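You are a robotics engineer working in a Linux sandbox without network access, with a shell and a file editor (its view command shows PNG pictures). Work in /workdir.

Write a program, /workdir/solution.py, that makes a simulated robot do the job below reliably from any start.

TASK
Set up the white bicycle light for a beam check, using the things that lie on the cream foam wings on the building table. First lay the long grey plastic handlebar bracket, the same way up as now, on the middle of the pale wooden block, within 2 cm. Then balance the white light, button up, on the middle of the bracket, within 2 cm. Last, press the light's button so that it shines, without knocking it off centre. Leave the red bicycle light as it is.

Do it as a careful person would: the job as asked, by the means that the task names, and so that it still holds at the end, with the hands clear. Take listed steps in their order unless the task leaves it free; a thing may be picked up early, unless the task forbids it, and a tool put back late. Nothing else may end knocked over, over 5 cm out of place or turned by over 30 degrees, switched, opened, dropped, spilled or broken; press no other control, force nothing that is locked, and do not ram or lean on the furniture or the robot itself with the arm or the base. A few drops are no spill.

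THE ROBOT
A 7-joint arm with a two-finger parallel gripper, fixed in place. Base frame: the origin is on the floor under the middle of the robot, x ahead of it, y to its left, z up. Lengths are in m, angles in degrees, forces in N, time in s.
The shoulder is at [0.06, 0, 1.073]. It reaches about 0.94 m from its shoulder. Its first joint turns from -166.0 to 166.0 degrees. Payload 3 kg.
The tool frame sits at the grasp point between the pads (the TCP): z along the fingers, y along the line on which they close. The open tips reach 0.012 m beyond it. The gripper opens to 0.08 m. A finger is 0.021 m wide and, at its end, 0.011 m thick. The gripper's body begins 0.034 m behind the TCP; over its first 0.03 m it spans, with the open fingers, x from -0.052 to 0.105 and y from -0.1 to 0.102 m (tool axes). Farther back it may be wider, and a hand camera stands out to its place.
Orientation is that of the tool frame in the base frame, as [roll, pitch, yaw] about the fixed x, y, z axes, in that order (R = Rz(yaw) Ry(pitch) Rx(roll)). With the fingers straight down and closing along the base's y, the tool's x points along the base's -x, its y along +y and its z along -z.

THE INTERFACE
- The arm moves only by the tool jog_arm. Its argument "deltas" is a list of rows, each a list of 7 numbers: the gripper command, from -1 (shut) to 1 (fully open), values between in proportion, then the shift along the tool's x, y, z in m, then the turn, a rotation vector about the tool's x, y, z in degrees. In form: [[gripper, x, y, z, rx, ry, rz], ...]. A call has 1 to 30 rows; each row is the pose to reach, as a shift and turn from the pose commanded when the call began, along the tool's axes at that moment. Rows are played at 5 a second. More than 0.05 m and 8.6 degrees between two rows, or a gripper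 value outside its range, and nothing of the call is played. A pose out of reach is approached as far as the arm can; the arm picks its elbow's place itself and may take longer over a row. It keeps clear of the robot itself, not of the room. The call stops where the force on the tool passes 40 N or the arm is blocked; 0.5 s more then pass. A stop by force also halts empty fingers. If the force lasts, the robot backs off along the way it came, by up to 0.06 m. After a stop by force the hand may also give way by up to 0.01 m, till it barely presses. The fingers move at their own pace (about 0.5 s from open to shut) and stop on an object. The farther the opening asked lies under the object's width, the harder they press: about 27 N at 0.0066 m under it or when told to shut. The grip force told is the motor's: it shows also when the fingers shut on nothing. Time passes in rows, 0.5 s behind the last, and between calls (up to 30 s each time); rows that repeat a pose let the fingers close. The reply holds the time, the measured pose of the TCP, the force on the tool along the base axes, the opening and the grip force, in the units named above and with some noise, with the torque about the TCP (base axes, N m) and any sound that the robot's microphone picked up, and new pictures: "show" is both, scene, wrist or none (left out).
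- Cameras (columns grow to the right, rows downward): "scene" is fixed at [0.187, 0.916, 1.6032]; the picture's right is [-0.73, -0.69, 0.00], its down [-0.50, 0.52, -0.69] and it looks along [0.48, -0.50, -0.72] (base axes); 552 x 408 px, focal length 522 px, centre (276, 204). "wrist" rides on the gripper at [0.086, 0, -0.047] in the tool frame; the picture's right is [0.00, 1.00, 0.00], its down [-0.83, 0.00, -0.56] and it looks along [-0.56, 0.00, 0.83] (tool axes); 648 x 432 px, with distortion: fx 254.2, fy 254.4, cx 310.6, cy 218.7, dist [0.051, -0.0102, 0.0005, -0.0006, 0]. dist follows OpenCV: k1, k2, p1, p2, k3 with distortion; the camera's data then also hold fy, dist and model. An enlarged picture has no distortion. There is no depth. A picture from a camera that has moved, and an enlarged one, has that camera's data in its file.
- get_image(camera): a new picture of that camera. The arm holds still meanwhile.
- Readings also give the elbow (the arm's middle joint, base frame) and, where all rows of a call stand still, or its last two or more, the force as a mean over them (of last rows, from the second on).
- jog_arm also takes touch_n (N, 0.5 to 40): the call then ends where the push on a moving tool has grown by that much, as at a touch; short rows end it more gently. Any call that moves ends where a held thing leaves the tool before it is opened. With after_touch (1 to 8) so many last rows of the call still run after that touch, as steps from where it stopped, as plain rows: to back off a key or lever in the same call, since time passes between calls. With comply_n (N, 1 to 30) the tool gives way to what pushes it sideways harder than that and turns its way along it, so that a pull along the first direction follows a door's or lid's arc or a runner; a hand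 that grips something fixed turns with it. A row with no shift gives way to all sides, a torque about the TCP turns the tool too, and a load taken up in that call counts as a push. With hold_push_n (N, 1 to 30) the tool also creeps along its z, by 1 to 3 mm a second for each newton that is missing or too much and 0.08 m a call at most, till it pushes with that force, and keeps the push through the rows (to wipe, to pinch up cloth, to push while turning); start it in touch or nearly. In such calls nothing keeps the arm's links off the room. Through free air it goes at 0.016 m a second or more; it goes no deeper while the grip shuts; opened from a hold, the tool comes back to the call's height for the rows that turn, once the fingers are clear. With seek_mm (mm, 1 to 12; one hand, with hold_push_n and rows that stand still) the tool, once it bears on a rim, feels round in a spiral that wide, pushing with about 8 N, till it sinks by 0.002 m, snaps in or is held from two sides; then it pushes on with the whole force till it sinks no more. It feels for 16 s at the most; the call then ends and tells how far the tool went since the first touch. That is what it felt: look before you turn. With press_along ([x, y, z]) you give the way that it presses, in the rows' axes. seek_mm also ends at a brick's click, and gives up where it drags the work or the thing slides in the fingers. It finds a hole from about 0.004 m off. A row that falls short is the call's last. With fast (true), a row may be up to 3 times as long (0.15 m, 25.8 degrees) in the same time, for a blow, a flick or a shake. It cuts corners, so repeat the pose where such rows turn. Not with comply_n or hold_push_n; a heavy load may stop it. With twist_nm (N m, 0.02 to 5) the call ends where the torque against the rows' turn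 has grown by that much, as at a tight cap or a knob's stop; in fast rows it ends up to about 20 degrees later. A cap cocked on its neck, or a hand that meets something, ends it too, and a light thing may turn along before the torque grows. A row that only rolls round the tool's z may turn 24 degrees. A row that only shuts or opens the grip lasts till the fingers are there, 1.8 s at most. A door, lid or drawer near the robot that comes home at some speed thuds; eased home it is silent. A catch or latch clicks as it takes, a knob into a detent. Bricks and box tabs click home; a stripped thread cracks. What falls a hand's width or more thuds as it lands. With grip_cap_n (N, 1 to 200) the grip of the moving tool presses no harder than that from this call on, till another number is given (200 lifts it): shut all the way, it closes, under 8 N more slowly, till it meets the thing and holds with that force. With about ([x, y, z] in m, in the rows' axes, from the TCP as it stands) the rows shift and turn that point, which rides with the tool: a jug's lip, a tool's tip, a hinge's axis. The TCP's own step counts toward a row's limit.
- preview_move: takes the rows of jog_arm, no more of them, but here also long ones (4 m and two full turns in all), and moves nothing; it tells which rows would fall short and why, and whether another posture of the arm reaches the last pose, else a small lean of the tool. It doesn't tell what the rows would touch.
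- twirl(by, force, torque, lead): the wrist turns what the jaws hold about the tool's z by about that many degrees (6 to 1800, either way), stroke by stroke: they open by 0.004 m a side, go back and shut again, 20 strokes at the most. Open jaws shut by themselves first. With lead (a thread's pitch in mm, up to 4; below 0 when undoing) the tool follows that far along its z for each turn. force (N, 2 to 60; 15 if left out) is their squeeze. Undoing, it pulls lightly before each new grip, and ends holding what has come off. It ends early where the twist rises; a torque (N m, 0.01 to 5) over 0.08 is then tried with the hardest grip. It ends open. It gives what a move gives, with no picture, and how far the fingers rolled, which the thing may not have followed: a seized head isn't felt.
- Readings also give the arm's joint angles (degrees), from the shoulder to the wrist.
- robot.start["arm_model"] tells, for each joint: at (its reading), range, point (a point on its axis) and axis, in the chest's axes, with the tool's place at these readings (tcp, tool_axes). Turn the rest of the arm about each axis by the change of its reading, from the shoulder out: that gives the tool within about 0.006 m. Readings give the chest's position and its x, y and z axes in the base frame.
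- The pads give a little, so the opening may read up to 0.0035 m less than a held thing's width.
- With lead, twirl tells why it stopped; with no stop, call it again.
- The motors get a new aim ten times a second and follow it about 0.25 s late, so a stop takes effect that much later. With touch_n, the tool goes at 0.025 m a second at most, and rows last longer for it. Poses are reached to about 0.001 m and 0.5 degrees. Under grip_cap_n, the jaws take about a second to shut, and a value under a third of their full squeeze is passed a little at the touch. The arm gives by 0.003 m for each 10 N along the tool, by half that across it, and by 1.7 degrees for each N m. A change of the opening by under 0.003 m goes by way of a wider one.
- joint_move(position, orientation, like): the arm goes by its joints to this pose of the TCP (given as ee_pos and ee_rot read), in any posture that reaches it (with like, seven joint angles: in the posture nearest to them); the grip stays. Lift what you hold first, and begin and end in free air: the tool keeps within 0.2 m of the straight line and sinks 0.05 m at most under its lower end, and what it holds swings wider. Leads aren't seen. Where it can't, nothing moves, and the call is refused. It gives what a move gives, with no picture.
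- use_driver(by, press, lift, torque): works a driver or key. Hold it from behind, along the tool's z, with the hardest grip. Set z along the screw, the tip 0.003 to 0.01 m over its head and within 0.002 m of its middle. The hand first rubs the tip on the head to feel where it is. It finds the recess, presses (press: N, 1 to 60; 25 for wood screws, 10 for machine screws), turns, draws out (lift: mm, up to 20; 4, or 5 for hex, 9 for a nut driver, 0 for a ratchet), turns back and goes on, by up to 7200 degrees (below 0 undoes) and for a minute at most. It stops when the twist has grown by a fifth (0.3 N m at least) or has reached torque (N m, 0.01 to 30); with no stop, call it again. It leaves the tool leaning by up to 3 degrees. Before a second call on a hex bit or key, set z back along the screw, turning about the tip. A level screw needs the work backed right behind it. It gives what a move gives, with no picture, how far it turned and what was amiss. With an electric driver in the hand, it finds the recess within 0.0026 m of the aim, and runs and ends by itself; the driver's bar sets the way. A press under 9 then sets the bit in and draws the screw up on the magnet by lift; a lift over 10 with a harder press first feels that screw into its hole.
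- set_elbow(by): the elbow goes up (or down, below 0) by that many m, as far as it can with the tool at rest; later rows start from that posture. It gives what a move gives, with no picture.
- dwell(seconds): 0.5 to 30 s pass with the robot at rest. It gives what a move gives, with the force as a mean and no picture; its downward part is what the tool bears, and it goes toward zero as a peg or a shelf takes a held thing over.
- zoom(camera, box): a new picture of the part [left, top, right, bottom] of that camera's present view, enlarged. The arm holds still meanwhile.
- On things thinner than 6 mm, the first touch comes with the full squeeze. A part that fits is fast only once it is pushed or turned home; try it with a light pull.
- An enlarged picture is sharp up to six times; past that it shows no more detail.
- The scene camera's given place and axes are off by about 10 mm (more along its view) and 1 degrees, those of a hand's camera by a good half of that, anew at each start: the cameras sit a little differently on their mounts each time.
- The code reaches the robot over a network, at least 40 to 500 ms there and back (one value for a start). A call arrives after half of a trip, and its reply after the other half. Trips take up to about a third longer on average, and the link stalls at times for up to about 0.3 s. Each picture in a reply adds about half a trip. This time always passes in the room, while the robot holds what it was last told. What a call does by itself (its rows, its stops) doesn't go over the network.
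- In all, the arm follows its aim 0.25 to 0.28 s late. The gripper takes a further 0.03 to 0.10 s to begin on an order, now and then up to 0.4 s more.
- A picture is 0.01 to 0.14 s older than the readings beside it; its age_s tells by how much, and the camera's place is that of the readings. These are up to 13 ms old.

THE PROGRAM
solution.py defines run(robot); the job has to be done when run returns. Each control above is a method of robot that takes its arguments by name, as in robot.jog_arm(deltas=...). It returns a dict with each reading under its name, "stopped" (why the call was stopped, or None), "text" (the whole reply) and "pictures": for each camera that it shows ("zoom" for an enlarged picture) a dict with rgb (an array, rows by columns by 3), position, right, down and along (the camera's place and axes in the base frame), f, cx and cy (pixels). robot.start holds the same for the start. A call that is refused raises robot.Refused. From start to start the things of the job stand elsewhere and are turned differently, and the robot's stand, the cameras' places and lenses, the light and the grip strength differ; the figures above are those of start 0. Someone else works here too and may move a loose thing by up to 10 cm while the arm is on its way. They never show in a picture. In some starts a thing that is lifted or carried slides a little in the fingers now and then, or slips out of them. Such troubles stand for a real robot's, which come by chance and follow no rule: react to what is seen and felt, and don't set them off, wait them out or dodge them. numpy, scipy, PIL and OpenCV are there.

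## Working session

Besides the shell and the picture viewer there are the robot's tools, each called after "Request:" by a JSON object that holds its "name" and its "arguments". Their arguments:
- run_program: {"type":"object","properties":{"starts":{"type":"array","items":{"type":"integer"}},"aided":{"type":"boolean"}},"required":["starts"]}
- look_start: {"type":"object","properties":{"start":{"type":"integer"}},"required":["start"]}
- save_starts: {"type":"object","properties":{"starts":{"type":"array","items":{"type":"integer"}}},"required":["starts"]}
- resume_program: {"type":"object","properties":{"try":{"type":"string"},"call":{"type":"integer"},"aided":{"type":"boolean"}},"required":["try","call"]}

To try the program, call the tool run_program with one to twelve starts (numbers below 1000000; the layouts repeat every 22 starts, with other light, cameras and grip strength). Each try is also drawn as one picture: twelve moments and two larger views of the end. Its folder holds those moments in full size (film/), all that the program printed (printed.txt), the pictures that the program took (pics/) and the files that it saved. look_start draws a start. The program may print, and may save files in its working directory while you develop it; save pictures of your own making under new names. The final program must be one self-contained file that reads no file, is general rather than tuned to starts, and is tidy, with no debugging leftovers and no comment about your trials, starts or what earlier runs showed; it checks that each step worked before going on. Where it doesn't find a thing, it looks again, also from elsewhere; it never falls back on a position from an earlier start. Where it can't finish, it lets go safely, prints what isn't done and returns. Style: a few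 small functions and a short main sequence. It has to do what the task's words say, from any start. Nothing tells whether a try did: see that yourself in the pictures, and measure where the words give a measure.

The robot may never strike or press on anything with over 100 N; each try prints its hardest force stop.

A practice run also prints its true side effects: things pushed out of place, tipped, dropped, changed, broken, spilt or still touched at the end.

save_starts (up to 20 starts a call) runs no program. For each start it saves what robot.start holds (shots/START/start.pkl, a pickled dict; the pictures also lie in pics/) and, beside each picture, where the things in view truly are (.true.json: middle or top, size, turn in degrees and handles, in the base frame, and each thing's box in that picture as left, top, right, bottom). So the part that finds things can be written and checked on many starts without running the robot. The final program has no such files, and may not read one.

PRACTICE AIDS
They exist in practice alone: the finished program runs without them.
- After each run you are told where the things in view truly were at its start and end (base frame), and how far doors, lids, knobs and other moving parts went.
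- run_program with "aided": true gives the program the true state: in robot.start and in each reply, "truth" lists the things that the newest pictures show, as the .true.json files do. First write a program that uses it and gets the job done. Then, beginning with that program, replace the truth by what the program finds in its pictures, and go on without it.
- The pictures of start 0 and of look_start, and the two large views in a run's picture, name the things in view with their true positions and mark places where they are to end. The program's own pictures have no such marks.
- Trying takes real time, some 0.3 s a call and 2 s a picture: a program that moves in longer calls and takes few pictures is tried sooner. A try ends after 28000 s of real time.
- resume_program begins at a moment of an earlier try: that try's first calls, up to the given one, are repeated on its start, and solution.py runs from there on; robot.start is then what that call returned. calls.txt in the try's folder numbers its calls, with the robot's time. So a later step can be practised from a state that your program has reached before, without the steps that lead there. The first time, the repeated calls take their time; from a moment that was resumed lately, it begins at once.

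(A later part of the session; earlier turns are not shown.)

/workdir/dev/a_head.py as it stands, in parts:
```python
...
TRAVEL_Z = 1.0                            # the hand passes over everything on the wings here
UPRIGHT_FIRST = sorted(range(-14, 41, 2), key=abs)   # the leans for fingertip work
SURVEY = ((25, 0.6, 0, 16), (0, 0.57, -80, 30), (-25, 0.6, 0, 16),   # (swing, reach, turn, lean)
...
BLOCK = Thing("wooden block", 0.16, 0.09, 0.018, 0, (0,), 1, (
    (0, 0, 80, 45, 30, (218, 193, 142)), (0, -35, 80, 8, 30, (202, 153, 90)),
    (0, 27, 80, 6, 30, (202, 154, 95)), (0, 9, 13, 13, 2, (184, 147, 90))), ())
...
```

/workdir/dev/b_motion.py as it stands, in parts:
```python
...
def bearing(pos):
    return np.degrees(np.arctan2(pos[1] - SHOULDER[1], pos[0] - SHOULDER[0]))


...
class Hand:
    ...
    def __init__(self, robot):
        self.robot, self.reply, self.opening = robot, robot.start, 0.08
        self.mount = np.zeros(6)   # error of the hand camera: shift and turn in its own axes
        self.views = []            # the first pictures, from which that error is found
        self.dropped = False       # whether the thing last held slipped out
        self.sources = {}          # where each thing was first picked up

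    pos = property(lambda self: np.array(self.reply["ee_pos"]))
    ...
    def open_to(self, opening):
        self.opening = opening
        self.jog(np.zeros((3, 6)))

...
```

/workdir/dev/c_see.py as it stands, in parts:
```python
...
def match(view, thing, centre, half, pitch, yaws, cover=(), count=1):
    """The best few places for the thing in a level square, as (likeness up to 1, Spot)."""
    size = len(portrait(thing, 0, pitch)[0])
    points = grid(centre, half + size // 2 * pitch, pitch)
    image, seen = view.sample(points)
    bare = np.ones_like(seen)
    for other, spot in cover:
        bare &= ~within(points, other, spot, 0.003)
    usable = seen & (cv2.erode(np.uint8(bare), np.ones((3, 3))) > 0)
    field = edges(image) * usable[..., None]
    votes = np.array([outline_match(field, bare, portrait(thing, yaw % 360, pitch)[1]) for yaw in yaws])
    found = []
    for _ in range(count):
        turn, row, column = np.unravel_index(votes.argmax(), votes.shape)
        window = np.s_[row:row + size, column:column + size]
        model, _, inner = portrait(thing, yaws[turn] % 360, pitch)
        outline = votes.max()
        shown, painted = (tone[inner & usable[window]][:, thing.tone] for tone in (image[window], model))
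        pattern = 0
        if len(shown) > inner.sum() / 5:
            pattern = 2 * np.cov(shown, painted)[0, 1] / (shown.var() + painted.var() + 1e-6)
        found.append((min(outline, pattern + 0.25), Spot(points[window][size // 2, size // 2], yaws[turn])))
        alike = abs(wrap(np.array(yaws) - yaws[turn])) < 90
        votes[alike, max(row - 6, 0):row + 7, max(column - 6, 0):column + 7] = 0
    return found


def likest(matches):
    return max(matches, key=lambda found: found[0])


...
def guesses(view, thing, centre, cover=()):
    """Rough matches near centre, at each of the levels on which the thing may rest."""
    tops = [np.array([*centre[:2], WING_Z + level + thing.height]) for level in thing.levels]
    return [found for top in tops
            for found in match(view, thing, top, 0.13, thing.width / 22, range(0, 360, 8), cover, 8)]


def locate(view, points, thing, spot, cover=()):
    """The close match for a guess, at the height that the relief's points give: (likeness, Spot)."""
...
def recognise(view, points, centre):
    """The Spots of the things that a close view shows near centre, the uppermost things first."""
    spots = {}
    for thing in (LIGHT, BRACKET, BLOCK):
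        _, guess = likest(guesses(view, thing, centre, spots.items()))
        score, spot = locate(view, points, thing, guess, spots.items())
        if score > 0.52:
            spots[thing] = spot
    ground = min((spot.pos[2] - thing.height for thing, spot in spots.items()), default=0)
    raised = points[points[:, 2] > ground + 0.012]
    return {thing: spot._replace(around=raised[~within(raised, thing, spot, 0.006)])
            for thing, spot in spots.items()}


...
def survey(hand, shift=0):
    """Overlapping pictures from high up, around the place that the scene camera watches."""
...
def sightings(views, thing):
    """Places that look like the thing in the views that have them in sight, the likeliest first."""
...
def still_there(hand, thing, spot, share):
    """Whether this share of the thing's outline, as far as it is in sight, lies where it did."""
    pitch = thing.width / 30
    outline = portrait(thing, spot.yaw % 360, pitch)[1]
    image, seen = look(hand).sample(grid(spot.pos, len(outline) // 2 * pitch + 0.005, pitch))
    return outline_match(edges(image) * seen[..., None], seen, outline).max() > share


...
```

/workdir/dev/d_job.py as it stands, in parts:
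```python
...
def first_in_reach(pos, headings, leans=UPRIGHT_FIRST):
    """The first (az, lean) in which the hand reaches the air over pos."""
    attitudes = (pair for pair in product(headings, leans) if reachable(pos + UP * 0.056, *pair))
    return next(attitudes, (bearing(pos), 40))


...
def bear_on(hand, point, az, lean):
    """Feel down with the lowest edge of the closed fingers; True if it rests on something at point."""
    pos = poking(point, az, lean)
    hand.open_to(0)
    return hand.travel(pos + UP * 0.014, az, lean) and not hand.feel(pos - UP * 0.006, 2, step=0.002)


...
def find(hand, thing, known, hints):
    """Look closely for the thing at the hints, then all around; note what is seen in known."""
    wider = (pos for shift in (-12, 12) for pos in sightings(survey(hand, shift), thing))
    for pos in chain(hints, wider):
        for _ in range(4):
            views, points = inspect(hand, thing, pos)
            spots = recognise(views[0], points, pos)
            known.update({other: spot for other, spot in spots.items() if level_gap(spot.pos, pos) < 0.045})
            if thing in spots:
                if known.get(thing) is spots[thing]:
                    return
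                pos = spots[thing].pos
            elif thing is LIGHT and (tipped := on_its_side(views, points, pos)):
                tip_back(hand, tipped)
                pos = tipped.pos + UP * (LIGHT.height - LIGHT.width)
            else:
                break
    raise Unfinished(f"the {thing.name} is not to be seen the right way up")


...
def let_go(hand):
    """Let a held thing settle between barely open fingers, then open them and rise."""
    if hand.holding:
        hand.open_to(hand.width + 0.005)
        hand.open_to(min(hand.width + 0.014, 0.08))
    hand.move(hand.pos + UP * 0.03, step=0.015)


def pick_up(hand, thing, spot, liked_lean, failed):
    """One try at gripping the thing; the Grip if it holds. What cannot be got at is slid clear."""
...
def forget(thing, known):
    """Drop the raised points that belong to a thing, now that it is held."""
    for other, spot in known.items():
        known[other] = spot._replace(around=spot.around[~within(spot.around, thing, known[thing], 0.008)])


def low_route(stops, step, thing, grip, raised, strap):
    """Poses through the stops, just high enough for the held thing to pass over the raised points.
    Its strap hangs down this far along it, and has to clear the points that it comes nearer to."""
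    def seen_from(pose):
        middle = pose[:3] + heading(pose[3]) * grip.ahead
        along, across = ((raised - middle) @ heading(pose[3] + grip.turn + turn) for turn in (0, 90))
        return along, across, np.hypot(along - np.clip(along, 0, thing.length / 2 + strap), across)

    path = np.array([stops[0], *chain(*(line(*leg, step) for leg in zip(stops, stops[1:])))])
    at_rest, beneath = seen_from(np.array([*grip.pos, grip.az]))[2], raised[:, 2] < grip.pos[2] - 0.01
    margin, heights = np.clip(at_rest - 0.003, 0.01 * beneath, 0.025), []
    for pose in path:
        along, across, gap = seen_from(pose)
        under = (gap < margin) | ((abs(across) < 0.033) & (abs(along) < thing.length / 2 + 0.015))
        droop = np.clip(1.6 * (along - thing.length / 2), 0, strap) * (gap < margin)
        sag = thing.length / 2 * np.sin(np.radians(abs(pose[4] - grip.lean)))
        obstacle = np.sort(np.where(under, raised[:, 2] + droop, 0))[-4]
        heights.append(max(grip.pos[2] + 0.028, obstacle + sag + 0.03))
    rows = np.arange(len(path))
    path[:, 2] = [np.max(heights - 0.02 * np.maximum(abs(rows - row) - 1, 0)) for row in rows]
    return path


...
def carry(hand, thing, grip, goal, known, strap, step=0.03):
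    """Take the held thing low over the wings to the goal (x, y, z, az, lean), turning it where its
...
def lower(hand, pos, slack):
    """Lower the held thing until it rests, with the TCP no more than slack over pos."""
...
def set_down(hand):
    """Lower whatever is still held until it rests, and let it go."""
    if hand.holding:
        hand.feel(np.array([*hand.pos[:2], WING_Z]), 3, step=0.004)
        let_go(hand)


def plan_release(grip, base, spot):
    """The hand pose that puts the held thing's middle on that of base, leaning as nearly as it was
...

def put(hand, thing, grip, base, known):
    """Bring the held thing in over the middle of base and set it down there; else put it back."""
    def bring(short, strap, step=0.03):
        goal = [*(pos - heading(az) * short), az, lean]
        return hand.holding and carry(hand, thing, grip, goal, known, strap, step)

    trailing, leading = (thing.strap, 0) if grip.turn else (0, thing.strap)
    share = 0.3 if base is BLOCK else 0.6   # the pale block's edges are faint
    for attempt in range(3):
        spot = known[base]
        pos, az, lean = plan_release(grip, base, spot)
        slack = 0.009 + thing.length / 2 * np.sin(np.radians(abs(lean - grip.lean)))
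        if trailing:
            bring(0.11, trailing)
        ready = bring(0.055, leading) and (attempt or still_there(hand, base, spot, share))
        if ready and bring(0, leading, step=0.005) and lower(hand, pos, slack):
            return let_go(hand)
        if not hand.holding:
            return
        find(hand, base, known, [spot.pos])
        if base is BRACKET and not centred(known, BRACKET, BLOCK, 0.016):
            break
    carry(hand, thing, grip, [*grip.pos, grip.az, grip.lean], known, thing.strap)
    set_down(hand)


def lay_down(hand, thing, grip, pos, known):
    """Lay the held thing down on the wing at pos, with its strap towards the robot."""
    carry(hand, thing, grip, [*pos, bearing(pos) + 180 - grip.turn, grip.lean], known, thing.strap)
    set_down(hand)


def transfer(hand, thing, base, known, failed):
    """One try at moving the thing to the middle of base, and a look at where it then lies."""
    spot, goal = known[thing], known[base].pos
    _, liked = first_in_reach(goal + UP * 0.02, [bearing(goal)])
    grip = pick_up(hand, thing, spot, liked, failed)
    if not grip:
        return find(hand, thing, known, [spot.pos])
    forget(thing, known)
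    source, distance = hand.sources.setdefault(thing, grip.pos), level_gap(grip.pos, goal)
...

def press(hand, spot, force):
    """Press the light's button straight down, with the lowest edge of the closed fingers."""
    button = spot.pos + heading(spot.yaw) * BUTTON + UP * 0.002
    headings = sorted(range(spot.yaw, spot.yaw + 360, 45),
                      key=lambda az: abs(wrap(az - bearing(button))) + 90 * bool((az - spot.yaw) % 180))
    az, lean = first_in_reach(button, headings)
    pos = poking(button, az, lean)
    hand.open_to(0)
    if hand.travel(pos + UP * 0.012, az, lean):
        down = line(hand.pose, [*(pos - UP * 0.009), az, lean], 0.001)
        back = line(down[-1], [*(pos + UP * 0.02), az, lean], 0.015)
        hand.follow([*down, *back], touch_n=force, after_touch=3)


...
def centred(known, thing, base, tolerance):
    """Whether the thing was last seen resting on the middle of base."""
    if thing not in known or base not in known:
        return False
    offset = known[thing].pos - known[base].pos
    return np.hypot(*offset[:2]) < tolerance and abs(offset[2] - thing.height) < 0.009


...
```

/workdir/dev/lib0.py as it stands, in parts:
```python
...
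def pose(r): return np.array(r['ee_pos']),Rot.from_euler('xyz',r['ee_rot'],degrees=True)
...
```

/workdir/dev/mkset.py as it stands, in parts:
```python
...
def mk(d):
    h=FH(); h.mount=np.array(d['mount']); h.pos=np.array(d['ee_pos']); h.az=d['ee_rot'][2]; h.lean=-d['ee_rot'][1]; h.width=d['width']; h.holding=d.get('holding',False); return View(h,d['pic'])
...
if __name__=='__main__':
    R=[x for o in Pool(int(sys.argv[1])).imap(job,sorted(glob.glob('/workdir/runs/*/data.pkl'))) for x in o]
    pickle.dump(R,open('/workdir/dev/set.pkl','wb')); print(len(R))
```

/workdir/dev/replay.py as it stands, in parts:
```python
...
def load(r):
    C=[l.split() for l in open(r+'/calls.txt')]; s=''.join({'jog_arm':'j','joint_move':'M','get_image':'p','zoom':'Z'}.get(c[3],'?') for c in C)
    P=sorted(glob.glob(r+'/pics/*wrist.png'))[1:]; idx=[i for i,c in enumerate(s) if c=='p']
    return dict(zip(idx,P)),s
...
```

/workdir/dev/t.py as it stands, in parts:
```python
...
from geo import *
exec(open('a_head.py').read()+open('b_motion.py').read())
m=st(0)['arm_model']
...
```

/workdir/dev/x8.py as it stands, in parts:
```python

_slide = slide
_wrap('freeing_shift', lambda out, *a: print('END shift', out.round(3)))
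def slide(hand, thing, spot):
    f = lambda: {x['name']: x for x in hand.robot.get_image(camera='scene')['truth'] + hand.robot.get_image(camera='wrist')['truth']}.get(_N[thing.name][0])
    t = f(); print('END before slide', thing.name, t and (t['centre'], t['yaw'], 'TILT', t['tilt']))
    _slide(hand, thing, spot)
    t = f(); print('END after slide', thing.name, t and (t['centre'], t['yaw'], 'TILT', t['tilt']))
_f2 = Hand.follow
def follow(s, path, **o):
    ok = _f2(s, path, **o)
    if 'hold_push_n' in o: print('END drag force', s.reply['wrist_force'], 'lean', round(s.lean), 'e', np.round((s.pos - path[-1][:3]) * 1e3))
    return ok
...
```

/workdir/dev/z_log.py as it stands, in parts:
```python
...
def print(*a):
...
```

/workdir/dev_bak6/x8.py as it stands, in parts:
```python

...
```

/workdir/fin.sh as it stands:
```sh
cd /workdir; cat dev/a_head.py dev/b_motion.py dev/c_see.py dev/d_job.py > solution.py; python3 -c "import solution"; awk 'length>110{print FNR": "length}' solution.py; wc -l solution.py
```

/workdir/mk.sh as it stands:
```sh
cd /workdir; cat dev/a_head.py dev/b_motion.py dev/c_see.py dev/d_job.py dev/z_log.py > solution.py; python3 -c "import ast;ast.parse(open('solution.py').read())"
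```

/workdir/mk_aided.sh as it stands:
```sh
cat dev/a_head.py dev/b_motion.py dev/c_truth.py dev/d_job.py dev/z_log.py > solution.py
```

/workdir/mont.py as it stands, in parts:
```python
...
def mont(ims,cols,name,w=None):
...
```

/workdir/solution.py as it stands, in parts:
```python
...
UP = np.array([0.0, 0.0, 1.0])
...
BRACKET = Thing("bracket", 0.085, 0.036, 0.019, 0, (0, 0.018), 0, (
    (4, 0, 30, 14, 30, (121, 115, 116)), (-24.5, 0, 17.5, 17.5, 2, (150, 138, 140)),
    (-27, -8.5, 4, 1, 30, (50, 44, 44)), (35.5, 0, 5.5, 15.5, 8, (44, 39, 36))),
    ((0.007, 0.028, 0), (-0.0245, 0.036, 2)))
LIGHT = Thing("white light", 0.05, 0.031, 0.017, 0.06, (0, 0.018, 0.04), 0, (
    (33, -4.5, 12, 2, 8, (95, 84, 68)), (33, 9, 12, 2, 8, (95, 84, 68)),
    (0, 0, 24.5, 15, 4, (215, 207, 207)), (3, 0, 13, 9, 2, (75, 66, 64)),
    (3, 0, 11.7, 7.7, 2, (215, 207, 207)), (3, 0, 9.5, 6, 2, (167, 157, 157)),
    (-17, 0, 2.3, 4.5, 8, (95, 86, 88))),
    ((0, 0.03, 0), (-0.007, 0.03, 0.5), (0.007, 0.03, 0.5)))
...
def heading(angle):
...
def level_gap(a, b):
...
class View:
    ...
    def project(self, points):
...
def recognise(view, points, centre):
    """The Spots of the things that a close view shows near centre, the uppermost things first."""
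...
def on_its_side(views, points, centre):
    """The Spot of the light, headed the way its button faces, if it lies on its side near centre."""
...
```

```bash
cd /workdir; cat > dev/evs2.py <<'E'
import pickle,numpy as np
O=pickle.load(open('/workdir/dev/evs.pkl','rb'))
def good(thing,err): 
    return err is not None and err[0]<0.006 and (err[1]<12 or (thing=='wooden block' and err[1]>168))
for thing in ('white light','bracket','wooden block'):
    E=[o for o in O if o['thing']==thing]
    tg=[o for o in E if o['gap'] is not None and o['gap']<0.045 and o['tilt']<20 and not o['covered']]
    print('==',thing,len(E),'targets',len(tg))
    for name,k,f in [('top1',1,lambda l:l[1]),('top3',3,lambda l:l[1]),('top5',5,lambda l:l[1])]+[('top3 blur%d'%i,3,lambda l,i=i:min(l[3][0],l[3][i]+0.25)) for i in (2,3,4)]:
        pick=lambda o:max(o['L'][:k],key=f)
        ts=np.array([f(pick(o)) if good(thing,pick(o)[2]) else 0 for o in tg])
        fs=np.sort([f(pick(o)) for o in E if not good(thing,pick(o)[2]) and (pick(o)[2] is None or pick(o)[2][0]>0.015 or pick(o)[2][1]>25) and not (o['tilt'] or 0)>20])[::-1]
        print('%-12s'%name,'true low',np.sort(ts)[:7].round(2),'med %.2f'%np.median(ts),'false high',fs[:7].round(2))
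    T=np.array([l[3] for o in tg for l in [max(o['L'][:3],key=lambda l:l[1])] if good(thing,l[2])]); print(' outline/pattern pct5',np.percentile(T,5,axis=0).round(2),'min',T.min(0).round(2))
E
python3 dev/evs2.py
```

```text
== white light 222 targets 91
top1         true low [0.64 0.7  0.71 0.77 0.78 0.78 0.78] med 0.85 false high [0.44 0.44 0.42 0.4  0.4  0.38 0.37]
top3         true low [0.64 0.7  0.71 0.77 0.78 0.78 0.78] med 0.86 false high [0.44 0.44 0.42 0.4  0.4  0.4  0.4 ]
top5         true low [0.66 0.78 0.78 0.78 0.79 0.79 0.79] med 0.86 false high [0.44 0.44 0.44 0.42 0.41 0.41 0.4 ]
top3 blur2   true low [0.76 0.78 0.78 0.8  0.8  0.8  0.8 ] med 0.87 false high [0.45 0.45 0.44 0.44 0.44 0.42 0.4 ]
top3 blur3   true low [0.77 0.78 0.78 0.8  0.8  0.8  0.8 ] med 0.87 false high [0.45 0.45 0.45 0.44 0.44 0.42 0.4 ]
top3 blur4   true low [0.75 0.77 0.77 0.78 0.78 0.8  0.8 ] med 0.87 false high [0.45 0.45 0.45 0.44 0.44 0.42 0.4 ]
 outline/pattern pct5 [0.8  0.56 0.61 0.6  0.56] min [0.78 0.39 0.51 0.52 0.5 ]
== bracket 222 targets 61
top1         true low [0.59 0.62 0.79 0.8  0.8  0.8  0.81] med 0.84 false high [0.55 0.54 0.51 0.51 0.5  0.5  0.49]
top3         true low [0.59 0.62 0.79 0.8  0.8  0.8  0.81] med 0.84 false high [0.55 0.54 0.53 0.51 0.51 0.51 0.5 ]
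top5         true low [0.59 0.62 0.79 0.8  0.8  0.8  0.81] med 0.84 false high [0.55 0.54 0.52 0.51 0.51 0.51 0.5 ]
top3 blur2   true low [0.57 0.62 0.79 0.8  0.8  0.81 0.81] med 0.84 false high [0.55 0.54 0.53 0.51 0.51 0.51 0.5 ]
top3 blur3   true low [0.56 0.62 0.79 0.8  0.8  0.81 0.81] med 0.84 false high [0.55 0.54 0.53 0.51 0.51 0.51 0.5 ]
top3 blur4   true low [0.55 0.62 0.79 0.8  0.8  0.81 0.81] med 0.84 false high [0.55 0.54 0.53 0.51 0.51 0.51 0.5 ]
 outline/pattern pct5 [0.8  0.63 0.63 0.63 0.63] min [0.59 0.35 0.32 0.31 0.3 ]
== wooden block 222 targets 22
top1         true low [0.71 0.72 0.73 0.73 0.74 0.75 0.75] med 0.77 false high [0.73 0.57 0.56 0.55 0.55 0.55 0.54]
top3         true low [0.71 0.72 0.73 0.73 0.74 0.75 0.75] med 0.77 false high [0.59 0.58 0.57 0.56 0.54 0.52 0.5 ]
top5         true low [0.71 0.72 0.73 0.73 0.74 0.75 0.75] med 0.77 false high [0.59 0.58 0.57 0.56 0.54 0.52 0.51]
top3 blur2   true low [0.71 0.72 0.73 0.73 0.74 0.75 0.75] med 0.77 false high [0.59 0.58 0.57 0.56 0.54 0.52 0.51]
top3 blur3   true low [0.71 0.72 0.73 0.73 0.74 0.75 0.75] med 0.77 false high [0.59 0.58 0.57 0.56 0.54 0.52 0.51]
top3 blur4   true low [0.71 0.72 0.73 0.73 0.74 0.75 0.75] med 0.77 false high [0.59 0.58 0.56 0.54 0.53 0.52 0.5 ]
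 outline/pattern pct5 [0.72 0.63 0.65 0.65 0.63] min [0.71 0.59 0.6  0.59 0.56]
```

```bash
cd /workdir; cat > dev/evs3.py <<'E'
import pickle,numpy as np
O=pickle.load(open('/workdir/dev/evs.pkl','rb'))
f=lambda l:min(l[3][0],l[3][3]+0.25)
for o in O:
    for k in (1,3):
        l=max(o['L'][:k],key=f); e=l[2]
        bad=e is None or e[0]>0.006 or not(e[1]<12 or (o['thing']=='wooden block' and e[1]>168)) or abs(e[2])>0.006
        if f(l)>0.5 and bad and (k==3 or l is not max(o['L'][:3],key=f)): print('top',k,o['run'],o['clock'],o['thing'],'%.2f'%f(l),'gap',o['gap'] and round(o['gap'],3),'tilt',o['tilt'],o['covered'],e and np.round(e,3))
E
python3 dev/evs3.py
```

```text
top 3 019_start6 167.6 bracket 0.51 gap 0.2 tilt 3 [] [ 0.06   6.    -0.022]
top 3 023_start43 45.5 bracket 0.51 gap 0.332 tilt 3 [] [ 2.77e-01  1.06e+02 -1.60e-02]
top 3 027_start0 221.1 bracket 0.51 gap 0.268 tilt 3 [] [ 3.78e-01  8.40e+01 -1.20e-02]
top 1 030_start27 91.1 bracket 0.50 gap 0.297 tilt 3 [] [ 2.74e-01  9.00e+01 -1.00e-03]
top 3 030_start27 91.1 bracket 0.50 gap 0.297 tilt 3 [] [ 2.74e-01  9.00e+01 -1.00e-03]
top 3 030_start5 474.9 bracket 0.64 gap 0.156 tilt 3 [] [ 0.01   2.    -0.013]
top 3 031_start5 172.9 bracket 0.63 gap 0.149 tilt 3 [] [ 0.011  0.    -0.015]
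top 3 031_start5 287.1 bracket 0.53 gap 0.138 tilt 3 [] [ 2.11e-01  8.40e+01 -5.00e-03]
top 3 034_start73 164.7 wooden block 0.51 gap 0.365 tilt 3 [] [4.67e-01 9.90e+01 2.00e-02]
top 1 037_start14 282.0 bracket 0.50 gap 0.004 tilt 3 ['white light'] [ 2.8e-02  2.7e+01 -2.0e-02]
top 3 037_start14 282.0 bracket 0.50 gap 0.004 tilt 3 ['white light'] [ 2.7e-02  2.9e+01 -2.0e-02]
top 1 037_start14 324.0 wooden block 0.73 gap 0.009 tilt 3 ['white light', 'bracket'] [ 9.00e-03  1.79e+02 -1.00e-03]
top 3 037_start9 94.0 wooden block 0.57 gap 0.386 tilt 3 [] [ 5.64e-01  1.64e+02 -9.00e-03]
top 1 039_start2 311.4 bracket 0.55 gap None tilt None [] None
top 3 039_start2 311.4 bracket 0.55 gap None tilt None [] None
top 3 040_start2 258.2 bracket 0.54 gap None tilt None [] None
top 1 045_start14 299.4 wooden block 0.58 gap 0.006 tilt 3 ['white light'] [8.0e-03 1.8e+02 1.0e-03]
top 1 045_start8 63.9 wooden block 0.54 gap 0.132 tilt 3 [] [ 0.077  2.    -0.017]
top 3 045_start8 243.4 bracket 0.51 gap 0.1 tilt 3 [] [0.01  0.    0.001]
top 1 045_start8 243.4 wooden block 0.52 gap 0.099 tilt 3 [] [ 9.2e-02  1.8e+02 -2.7e-02]
top 3 045_start8 243.4 wooden block 0.52 gap 0.099 tilt 3 [] [ 0.084  0.    -0.025]
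top 3 048_start84 232.3 wooden block 0.56 gap 0.25 tilt 3 [] [ 8.00e-02  1.79e+02 -2.50e-02]
top 1 048_start84 264.2 wooden block 0.55 gap 0.251 tilt 3 [] [ 8.00e-02  1.79e+02 -2.50e-02]
top 3 048_start84 264.2 wooden block 0.58 gap 0.251 tilt 3 [] [ 0.085  9.    -0.025]
top 1 048_start84 294.4 wooden block 0.55 gap 0.247 tilt 3 [] [ 7.80e-02  1.79e+02 -2.70e-02]
top 3 048_start84 294.4 wooden block 0.59 gap 0.247 tilt 3 [] [ 0.084  9.    -0.027]
top 1 048_start84 307.8 wooden block 0.51 gap 0.261 tilt 3 [] [ 8.00e-02  1.79e+02 -2.50e-02]
top 3 048_start84 307.8 wooden block 0.54 gap 0.261 tilt 3 [] [ 0.088  9.    -0.025]
```

```bash
cd /workdir; cat > dev/evs4.py <<'E'
import pickle,sys,numpy as np,cv2
sys.path.insert(0,'/workdir'); sys.path.insert(0,'/workdir/dev')
from solution import *
from mkset import mk
from mont import mont
R=pickle.load(open('/workdir/dev/set.pkl','rb')); ims=[]
O=pickle.load(open('/workdir/dev/evs.pkl','rb'))
low=[(o['run'],o['clock']) for o in O if o['thing']=='bracket' and o['gap'] is not None and o['gap']<0.045 and not o['covered'] and o['L'][0][1]<0.7]
for e in R:
    key=(e['run'],e['d']['clock'])
    if key in [('039_start2',311.4),('040_start2',258.2),('037_start14',282.0)]+low:
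        v=mk(e['d']); im=e['d']['pic']['rgb'].copy(); sp=recognise(v,np.float64(e['points']),e['centre'])
        for t,s in sp.items():
            c=[s.pos+heading(s.yaw)*a*t.length/2+heading(s.yaw+90)*b*t.width/2 for a,b in((1,1),(1,-1),(-1,-1),(-1,1))]
            cv2.polylines(im,[np.int32(v.project(np.array(c)))],True,(0,255,0),1); print(key,t.name,s.pos.round(3),'gap %.3f'%level_gap(s.pos,e['centre']))
        ims.append(cv2.resize(im,(432,288),interpolation=cv2.INTER_AREA))
mont(ims,3,'/workdir/v/m.png')
E
python3 dev/evs4.py
```

```text
('037_start14', 282.0) white light [0.7   0.458 0.944] gap 0.004
('039_start2', 311.4) bracket [0.722 0.686 0.892] gap 0.050
('040_start2', 258.2) bracket [0.723 0.685 0.894] gap 0.048
('045_start12', 148.9) bracket [0.568 0.693 0.91 ] gap 0.041
('048_start84', 294.4) bracket [0.579 0.703 0.91 ] gap 0.033
('048_start84', 294.4) wooden block [0.739 0.578 0.88 ] gap 0.179
```

View /workdir/v/m.png

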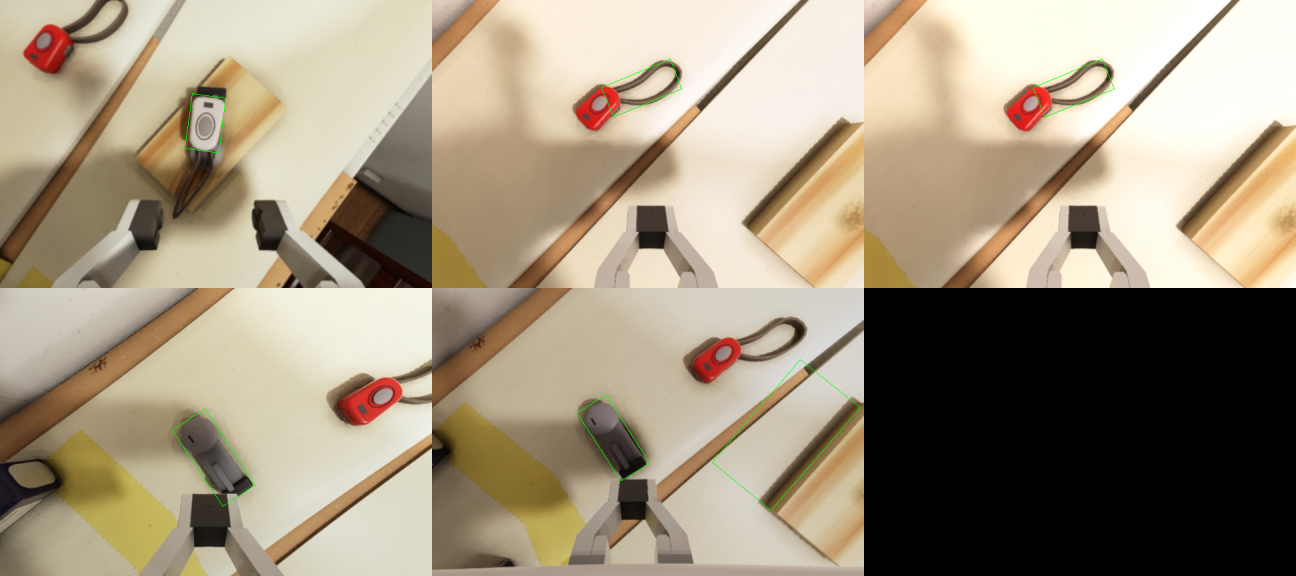

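```bash
cd /workdir; cat dev/sub.py; cat > dev/e7.py <<'E'
import sys; sys.path.insert(0,'/workdir/dev')
def sub(f,a,b):
    s=open('/workdir/dev/'+f).read(); assert s.count(a)==1,(f,s.count(a),a); open('/workdir/dev/'+f,'w').write(s.replace(a,b))
sub('c_see.py','''        shown, painted = (tone[inner & usable[window]][:, thing.tone] for tone in (image[window], model))
''','''        shown, painted = (cv2.GaussianBlur(tone, None, 0.0009 / pitch)[inner & usable[window]][:, thing.tone]
                          for tone in (image[window], model))
''')
sub('c_see.py','''        _, guess = likest(guesses(view, thing, centre, spots.items()))
        score, spot = locate(view, points, thing, guess, spots.items())
        if score > 0.52:
''','''        best = sorted(guesses(view, thing, centre, spots.items()), key=lambda found: -found[0])[:3]
        score, spot = likest(locate(view, points, thing, guess, spots.items()) for _, guess in best)
        if score > 0.6:
''')
sub('c_see.py','''    if not hand.holding:
        hand.open_to(0)
    views = [look_from''','''    hand.open_to(0)
    views = [look_from''')
sub('b_motion.py','''        self.sources = {}          # where each thing was first picked up
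''','''        self.sources = {}          # where each thing was first picked up
''')
sub('d_job.py','''    """Look closely for the thing at the hints, then all around; note what is seen in known."""
    wider = (pos for shift in (-12, 12) for pos in sightings(survey(hand, shift), thing))
    for pos in chain(hints, wider):
''','''    """Look closely for the thing at the hints, at the place that the fingers hid, then all around;
    note what is seen in known."""
    hidden = [pos - heading(bearing(pos)) * 0.08 for pos in hints[:1]]
    wider = (pos for shift in (-12, 12) for pos in sightings(survey(hand, shift), thing))
    for pos in chain(hints, hidden, wider):
''')
sub('d_job.py','''    """Poses through the stops, just high enough for the held thing to pass over the raised points.
    Its strap hangs down this far along it, and has to clear the points that it comes nearer to."""''','''    """Poses through the stops, just high enough for the held thing to pass over the raised points
    even if it pivots in the fingers. Its strap hangs down this far, and has to clear the points
    that it comes nearer to."""''')
sub('d_job.py','''np.sin(np.radians(abs(pose[4] - grip.lean)))
        obstacle''','''np.sin(np.radians(abs(pose[4] - grip.lean) + PIVOT))
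        obstacle''')
sub('a_head.py','''UPRIGHT_FIRST =''','''PIVOT = 25                                # how far a held thing may tilt between the pads
UPRIGHT_FIRST =''')
s=open('/workdir/dev/d_job.py').read()
a,b=s.index('def put('),s.index('def lay_down(')
s=s[:a]+'''def put(hand, thing, grip, base, known, missed):
    """Bring the held thing in over the middle of base and set it down there. If base is not there,
    put the thing back and return False."""
    def bring(short, strap, step=0.03):
        goal = [*(pos - heading(az) * short), az, lean]
        return hand.holding and carry(hand, thing, grip, goal, known, strap, step)

    spot = known[base]
    pos, az, lean = plan_release(grip, base, spot)
    trailing, leading = (thing.strap, 0) if grip.turn else (0, thing.strap)
    slack = 0.009 + thing.length / 2 * np.sin(np.radians(abs(lean - grip.lean)))
    share = 0.3 if base is BLOCK else 0.6   # the pale block's edges are faint
    confirmed = any(level_gap(old, spot.pos) < 0.005 for old in missed)
    if trailing:
        bring(0.11, trailing)
    ready = bring(0.055, leading) and (confirmed or still_there(hand, base, spot, share))
    if ready and bring(0, leading, step=0.005) and lower(hand, pos, slack):
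        let_go(hand)
    elif hand.holding:
        missed.append(spot.pos)
        carry(hand, thing, grip, [*grip.pos, grip.az, grip.lean], known, thing.strap)
        set_down(hand)
        return False
    return True


'''+s[b:]
open('/workdir/dev/d_job.py','w').write(s)
E
python3 dev/e7.py; grep -n "def transfer" -A22 dev/d_job.py | head -5
```

```text
def sub(p,*pairs):
    s=open(p).read()
    for a,b in pairs:
        assert s.count(a)==1,a
        s=s.replace(a,b)
    open(p,'w').write(s)
275:def transfer(hand, thing, base, known, failed):
276-    """One try at moving the thing to the middle of base, and a look at where it then lies."""
277-    spot, goal = known[thing], known[base].pos
278-    _, liked = first_in_reach(goal + UP * 0.02, [bearing(goal)])
279-    grip = pick_up(hand, thing, spot, liked, failed)
```

```bash
cd /workdir; cat > dev/e8.py <<'E'
s=open('/workdir/dev/d_job.py').read()
a,b=s.index('def put('),s.index('def press(')
s=s[:a]+'''def put(hand, thing, grip, base, known):
    """Bring the held thing in over the middle of base and, if base is there, set it down on it."""
    def bring(short, strap, step=0.03):
        goal = [*(pos - heading(az) * short), az, lean]
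        return hand.holding and carry(hand, thing, grip, goal, known, strap, step)

    spot = known[base]
    pos, az, lean = plan_release(grip, base, spot)
    trailing, leading = (thing.strap, 0) if grip.turn else (0, thing.strap)
    slack = 0.009 + thing.length / 2 * np.sin(np.radians(abs(lean - grip.lean)))
    share = 0.3 if base is BLOCK else 0.6   # the pale block's edges are faint
    found_again = any(level_gap(old, spot.pos) < 0.005 for old in hand.missed)
    if trailing:
        bring(0.11, trailing)
    ready = bring(0.055, leading) and (found_again or still_there(hand, base, spot, share))
    if ready and bring(0, leading, step=0.005) and lower(hand, pos, slack):
        let_go(hand)


def lay_down(hand, thing, grip, pos, known):
    """Lay the held thing down at pos, with any strap towards the robot."""
    az = bearing(pos) + 180 - grip.turn if thing.strap else grip.az
    carry(hand, thing, grip, [*pos, az, grip.lean], known, thing.strap)
    set_down(hand)


def transfer(hand, thing, base, known, failed):
    """One try at moving the thing to the middle of base, and a look at where it then lies."""
    spot, goal = known[thing], known[base].pos
    _, liked = first_in_reach(goal + UP * 0.02, [bearing(goal)])
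    grip = pick_up(hand, thing, spot, liked, failed)
    if not grip:
        return find(hand, thing, known, [spot.pos])
    forget(thing, known)
    aside = hand.sources.setdefault(thing, grip.pos) if thing is LIGHT else grip.pos
    distance = level_gap(grip.pos, goal)
    if base is BRACKET and not centred(known, BRACKET, BLOCK, 0.016):   # clear the way for the bracket
        lay_down(hand, thing, grip, aside, known)
    elif thing.strap and not grip.turn and distance > 0.15:             # held strap first: turn it round
        lay_down(hand, thing, grip, goal + (grip.pos - goal) * 0.17 / distance, known)
    else:
        put(hand, thing, grip, base, known)
    if missed := hand.holding:
        lay_down(hand, thing, grip, aside, known)
    last = hand.pos + heading(hand.az) * grip.ahead
    last[2] = goal[2] + thing.height if level_gap(last, goal) < 0.08 else spot.pos[2]
    find(hand, thing, known, [last, spot.pos])
    if missed:
        hand.missed.append(goal)
        find(hand, base, known, [goal])


'''+s[b:]
open('/workdir/dev/d_job.py','w').write(s)
s=open('/workdir/dev/b_motion.py').read()
s=s.replace('''        self.sources = {}          # where each thing was first picked up
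''','''        self.sources = {}          # where a thing was first picked up
        self.missed = []           # where a thing could not be set down
''')
open('/workdir/dev/b_motion.py','w').write(s)
E
python3 dev/e8.py; sh fin.sh; cat > dev/evs5.py <<'E'
import pickle,sys,numpy as np,cv2,importlib
sys.path.insert(0,'/workdir'); sys.path.insert(0,'/workdir/dev')
from solution import *
from mkset import mk
from multiprocessing import Pool
N={BLOCK:('spruce block',.009),BRACKET:('handlebar bracket',.008),LIGHT:('white bicycle light',.0085)}
def job(e):
    v=mk(e['d']); T={t['name']:t for t in e['d']['truth']}; c=e['centre']; sp=recognise(v,np.float64(e['points']),c); out=[]
    for thing in N:
        t=T.get(N[thing][0]); near=bool(t) and level_gap(np.array(t['centre']),c)<0.045 and t['tilt']<20
        cov=bool(t) and any(u['centre'][2]>t['centre'][2]+0.008 and level_gap(np.array(u['centre']),np.array(t['centre']))<0.04 for k in N if (u:=T.get(N[k][0])))
        s=sp.get(thing); err=level_gap(s.pos,np.array(t['centre'])) if s and t else (9 if s else None)
        out.append((thing.name,near,cov,err,s and level_gap(s.pos,c),e['run'],e['d']['clock']))
    return out
if __name__=='__main__':
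    R=pickle.load(open('/workdir/dev/set.pkl','rb')); O=[x for o in Pool(2).imap(job,R) for x in o]
    for n in ('white light','bracket','wooden block'):
        for cov in (False,True):
            E=[o for o in O if o[0]==n and o[1] and o[2]==cov]
            if E: print(n,'covered' if cov else 'bare',len(E),'found',sum(o[3] is not None for o in E),'worst mm',np.sort([o[3]*1e3 for o in E if o[3] is not None])[-3:].round(1),[o[5:] for o in E if o[3] is None and not cov])
    print('false',[(o[0],round(o[3],3),round(o[4],3),*o[5:]) for o in O if o[3] is not None and o[3]>0.008])
E
time python3 dev/evs5.py; python3 dev/replay.py | grep -E '^(33|85)'
```

```text
894 solution.py
white light bare 91 found 91 worst mm [2.8 3.  3.1] []
bracket bare 61 found 60 worst mm [2.4 2.5 2.5] [('045_start12', 148.9)]
bracket covered 41 found 4 worst mm [1.6 1.8 1.9] []
wooden block bare 22 found 22 worst mm [3.  3.  3.7] []
wooden block covered 60 found 51 worst mm [3.3 4.2 4.3] []
false [('bracket', np.float64(0.01), np.float64(0.166), '030_start5', 474.9), ('bracket', np.float64(0.011), np.float64(0.16), '031_start5', 172.9)]
33 guess 0.66 [0.52  0.338 0.907] 104 own 115 [0.91  0.91  0.912] ->0.71 [0.52  0.337 0.91 ] 102
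33 guess 0.50 [0.581 0.377 0.907] 352 own 69 [0.908 0.91  0.91 ] ->0.33 [0.578 0.377 0.91 ] 360
33 guess 0.49 [0.431 0.365 0.947] 96 own 57 [0.892 0.892 0.892] ->0.11 [0.402 0.386 0.892] 90
33 guess 0.48 [0.519 0.338 0.925] 96 own 119 [0.91  0.91  0.912] ->0.78 [0.52  0.337 0.91 ] 102
33 guess 0.45 [0.52  0.335 0.907] 280 own 115 [0.91  0.91  0.912] ->0.08 [0.52 0.34 0.91] 282
85 guess 0.65 [0.52  0.338 0.907] 104 own 115 [0.91  0.91  0.912] ->0.77 [0.521 0.338 0.91 ] 98
85 guess 0.49 [0.43  0.368 0.947] 96 own 65 [0.89  0.892 0.892] ->0.12 [0.391 0.386 0.892] 106
85 guess 0.48 [0.581 0.377 0.907] 352 own 77 [0.908 0.91  0.91 ] ->0.32 [0.578 0.377 0.91 ] 360
85 guess 0.46 [0.417 0.377 0.925] 176 own 42 [0.89  0.892 0.892] ->0.16 [0.402 0.385 0.892] 180
85 guess 0.44 [0.52  0.337 0.907] 280 own 116 [0.91  0.91  0.912] ->0.12 [0.52  0.341 0.91 ] 282
real	3m31.434s
user	6m53.347s
sys	0m2.682s
```

```bash
cd /workdir; cat > dev/evs6.py <<'E'
import glob,pickle,sys,numpy as np,cv2
sys.path.insert(0,'/workdir'); sys.path.insert(0,'/workdir/dev')
from solution import *
from mkset import mk
from multiprocessing import Pool
N={BLOCK:'spruce block',BRACKET:'handlebar bracket',LIGHT:'white bicycle light'}
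def job(f):
    D=[]
    with open(f,'rb') as fh:
        while len(D)<9:
            try: D.append(pickle.load(fh))
            except Exception: break
    if len(D)<9 or not isinstance(D[0],dict) or any(d.get('tag')!='survey' for d in D[:7]) or 'mount' not in D[8]: return None
    T={t['name']:t for d in D[:7] for t in d['truth']}
    for d in D[:7]: d['mount']=D[8]['mount']
    V=[mk(d) for d in D[:7]]; out=[]
    for thing,n in N.items():
        if n not in T: out.append('?'); continue
        P=sightings(V,thing); g=[level_gap(p,np.array(T[n]['centre']))<0.04 for p in P]; out.append(g.index(True) if any(g) else 'X')
    return f.split('/')[-2],out
if __name__=='__main__':
    R=[r for r in Pool(2).imap(job,sorted(glob.glob('/workdir/runs/*/data.pkl'))) if r]
    print(len(R),'all first:',sum(r[1]==[0,0,0] for r in R),[r for r in R if r[1]!=[0,0,0]])
E
time python3 dev/evs6.py
```

```text
30 all first: 30 []
real	4m49.360s
user	9m26.077s
sys	0m1.437s
```

```bash
cd /workdir; cat > dev/evs7.py <<'E'
import pickle,sys,numpy as np,cv2
sys.path.insert(0,'/workdir'); sys.path.insert(0,'/workdir/dev')
import solution as A, final_v3 as B
from mkset import mk
from multiprocessing import Pool
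def job(e):
    T={t['name']:t for t in e['d']['truth']}; t=T.get('white bicycle light'); c=e['centre']
    near=bool(t) and A.level_gap(np.array(t['centre']),c)<0.1
    if near and t['tilt']<20: return None
    v=mk(e['d']); out=[]
    for M in (B,A):
        sc=[]; old=M.likest
        def spy(m): m=list(m); sc.append(max([x[0] for x in m[1:]],default=0)); return old(m)
        M.likest=spy; s=M.on_its_side([v],np.float64(e['points']),c); M.likest=old
        out.append(round(float(sc[-1]),2))
    return near and t['tilt'],out,e['run'],e['d']['clock']
if __name__=='__main__':
    R=pickle.load(open('/workdir/dev/set.pkl','rb')); O=[o for o in Pool(2).imap(job,R) if o]
    print('tipped',[(o[0],o[1]) for o in O if o[0]])
    print('absent',len([o for o in O if not o[0]]),sorted([(o[1],*o[2:]) for o in O if not o[0]],key=lambda o:-o[0][1])[:6])
E
time python3 dev/evs7.py
```

```text
tipped [(92, [0.6, 0.57]), (87, [0.62, 0.62]), (88, [0.7, 0.7]), (88, [0.82, 0.82]), (88, [0.74, 0.74]), (87, [0.0, 0.0]), (88, [0.87, 0.87]), (88, [0.83, 0.83]), (88, [0.88, 0.88]), (89, [0.76, 0.76]), (89, [0.75, 0.75]), (88, [0.81, 0.81]), (88, [0.7, 0.7]), (87, [0.62, 0.62]), (88, [0.71, 0.71]), (88, [0.81, 0.81]), (88, [0.73, 0.73]), (89, [0.79, 0.79]), (88, [0.7, 0.7]), (88, [0.74, 0.74]), (88, [0.83, 0.83]), (88, [0.74, 0.74]), (88, [0.71, 0.71]), (88, [0.8, 0.8]), (87, [0.42, 0.42]), (90, [1.02, 1.02])]
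absent 98 [([0.46, 0.48], '048_start84', 264.2), ([0.47, 0.48], '048_start84', 307.8), ([0.47, 0.47], '037_start14', 139.7), ([0.46, 0.47], '048_start84', 232.3), ([0.46, 0.47], '048_start84', 294.4), ([0.45, 0.46], '019_start6', 94.6)]
real	7m50.786s
user	15m22.292s
sys	0m3.542s
```

```bash
cd /workdir; cat > dev/x10.py <<'E'

_stack = stack; _done = set()
def stack(hand, thing, base, known, *a):
    if thing not in _done:
        _done.add(thing); d = heading(bearing(known[BLOCK].pos) + 70) * 0.06
        for k in ([BLOCK] if thing is BRACKET else [BLOCK, BRACKET]): known[k] = known[k]._replace(pos=known[k].pos + d)
        print('END corrupt', thing.name)
    _stack(hand, thing, base, known, *a)
E
sh mk.sh; cat dev/x8.py dev/x10.py >> solution.py; python3 -c "import ast;ast.parse(open('solution.py').read())"
```

```text
(no output)
```

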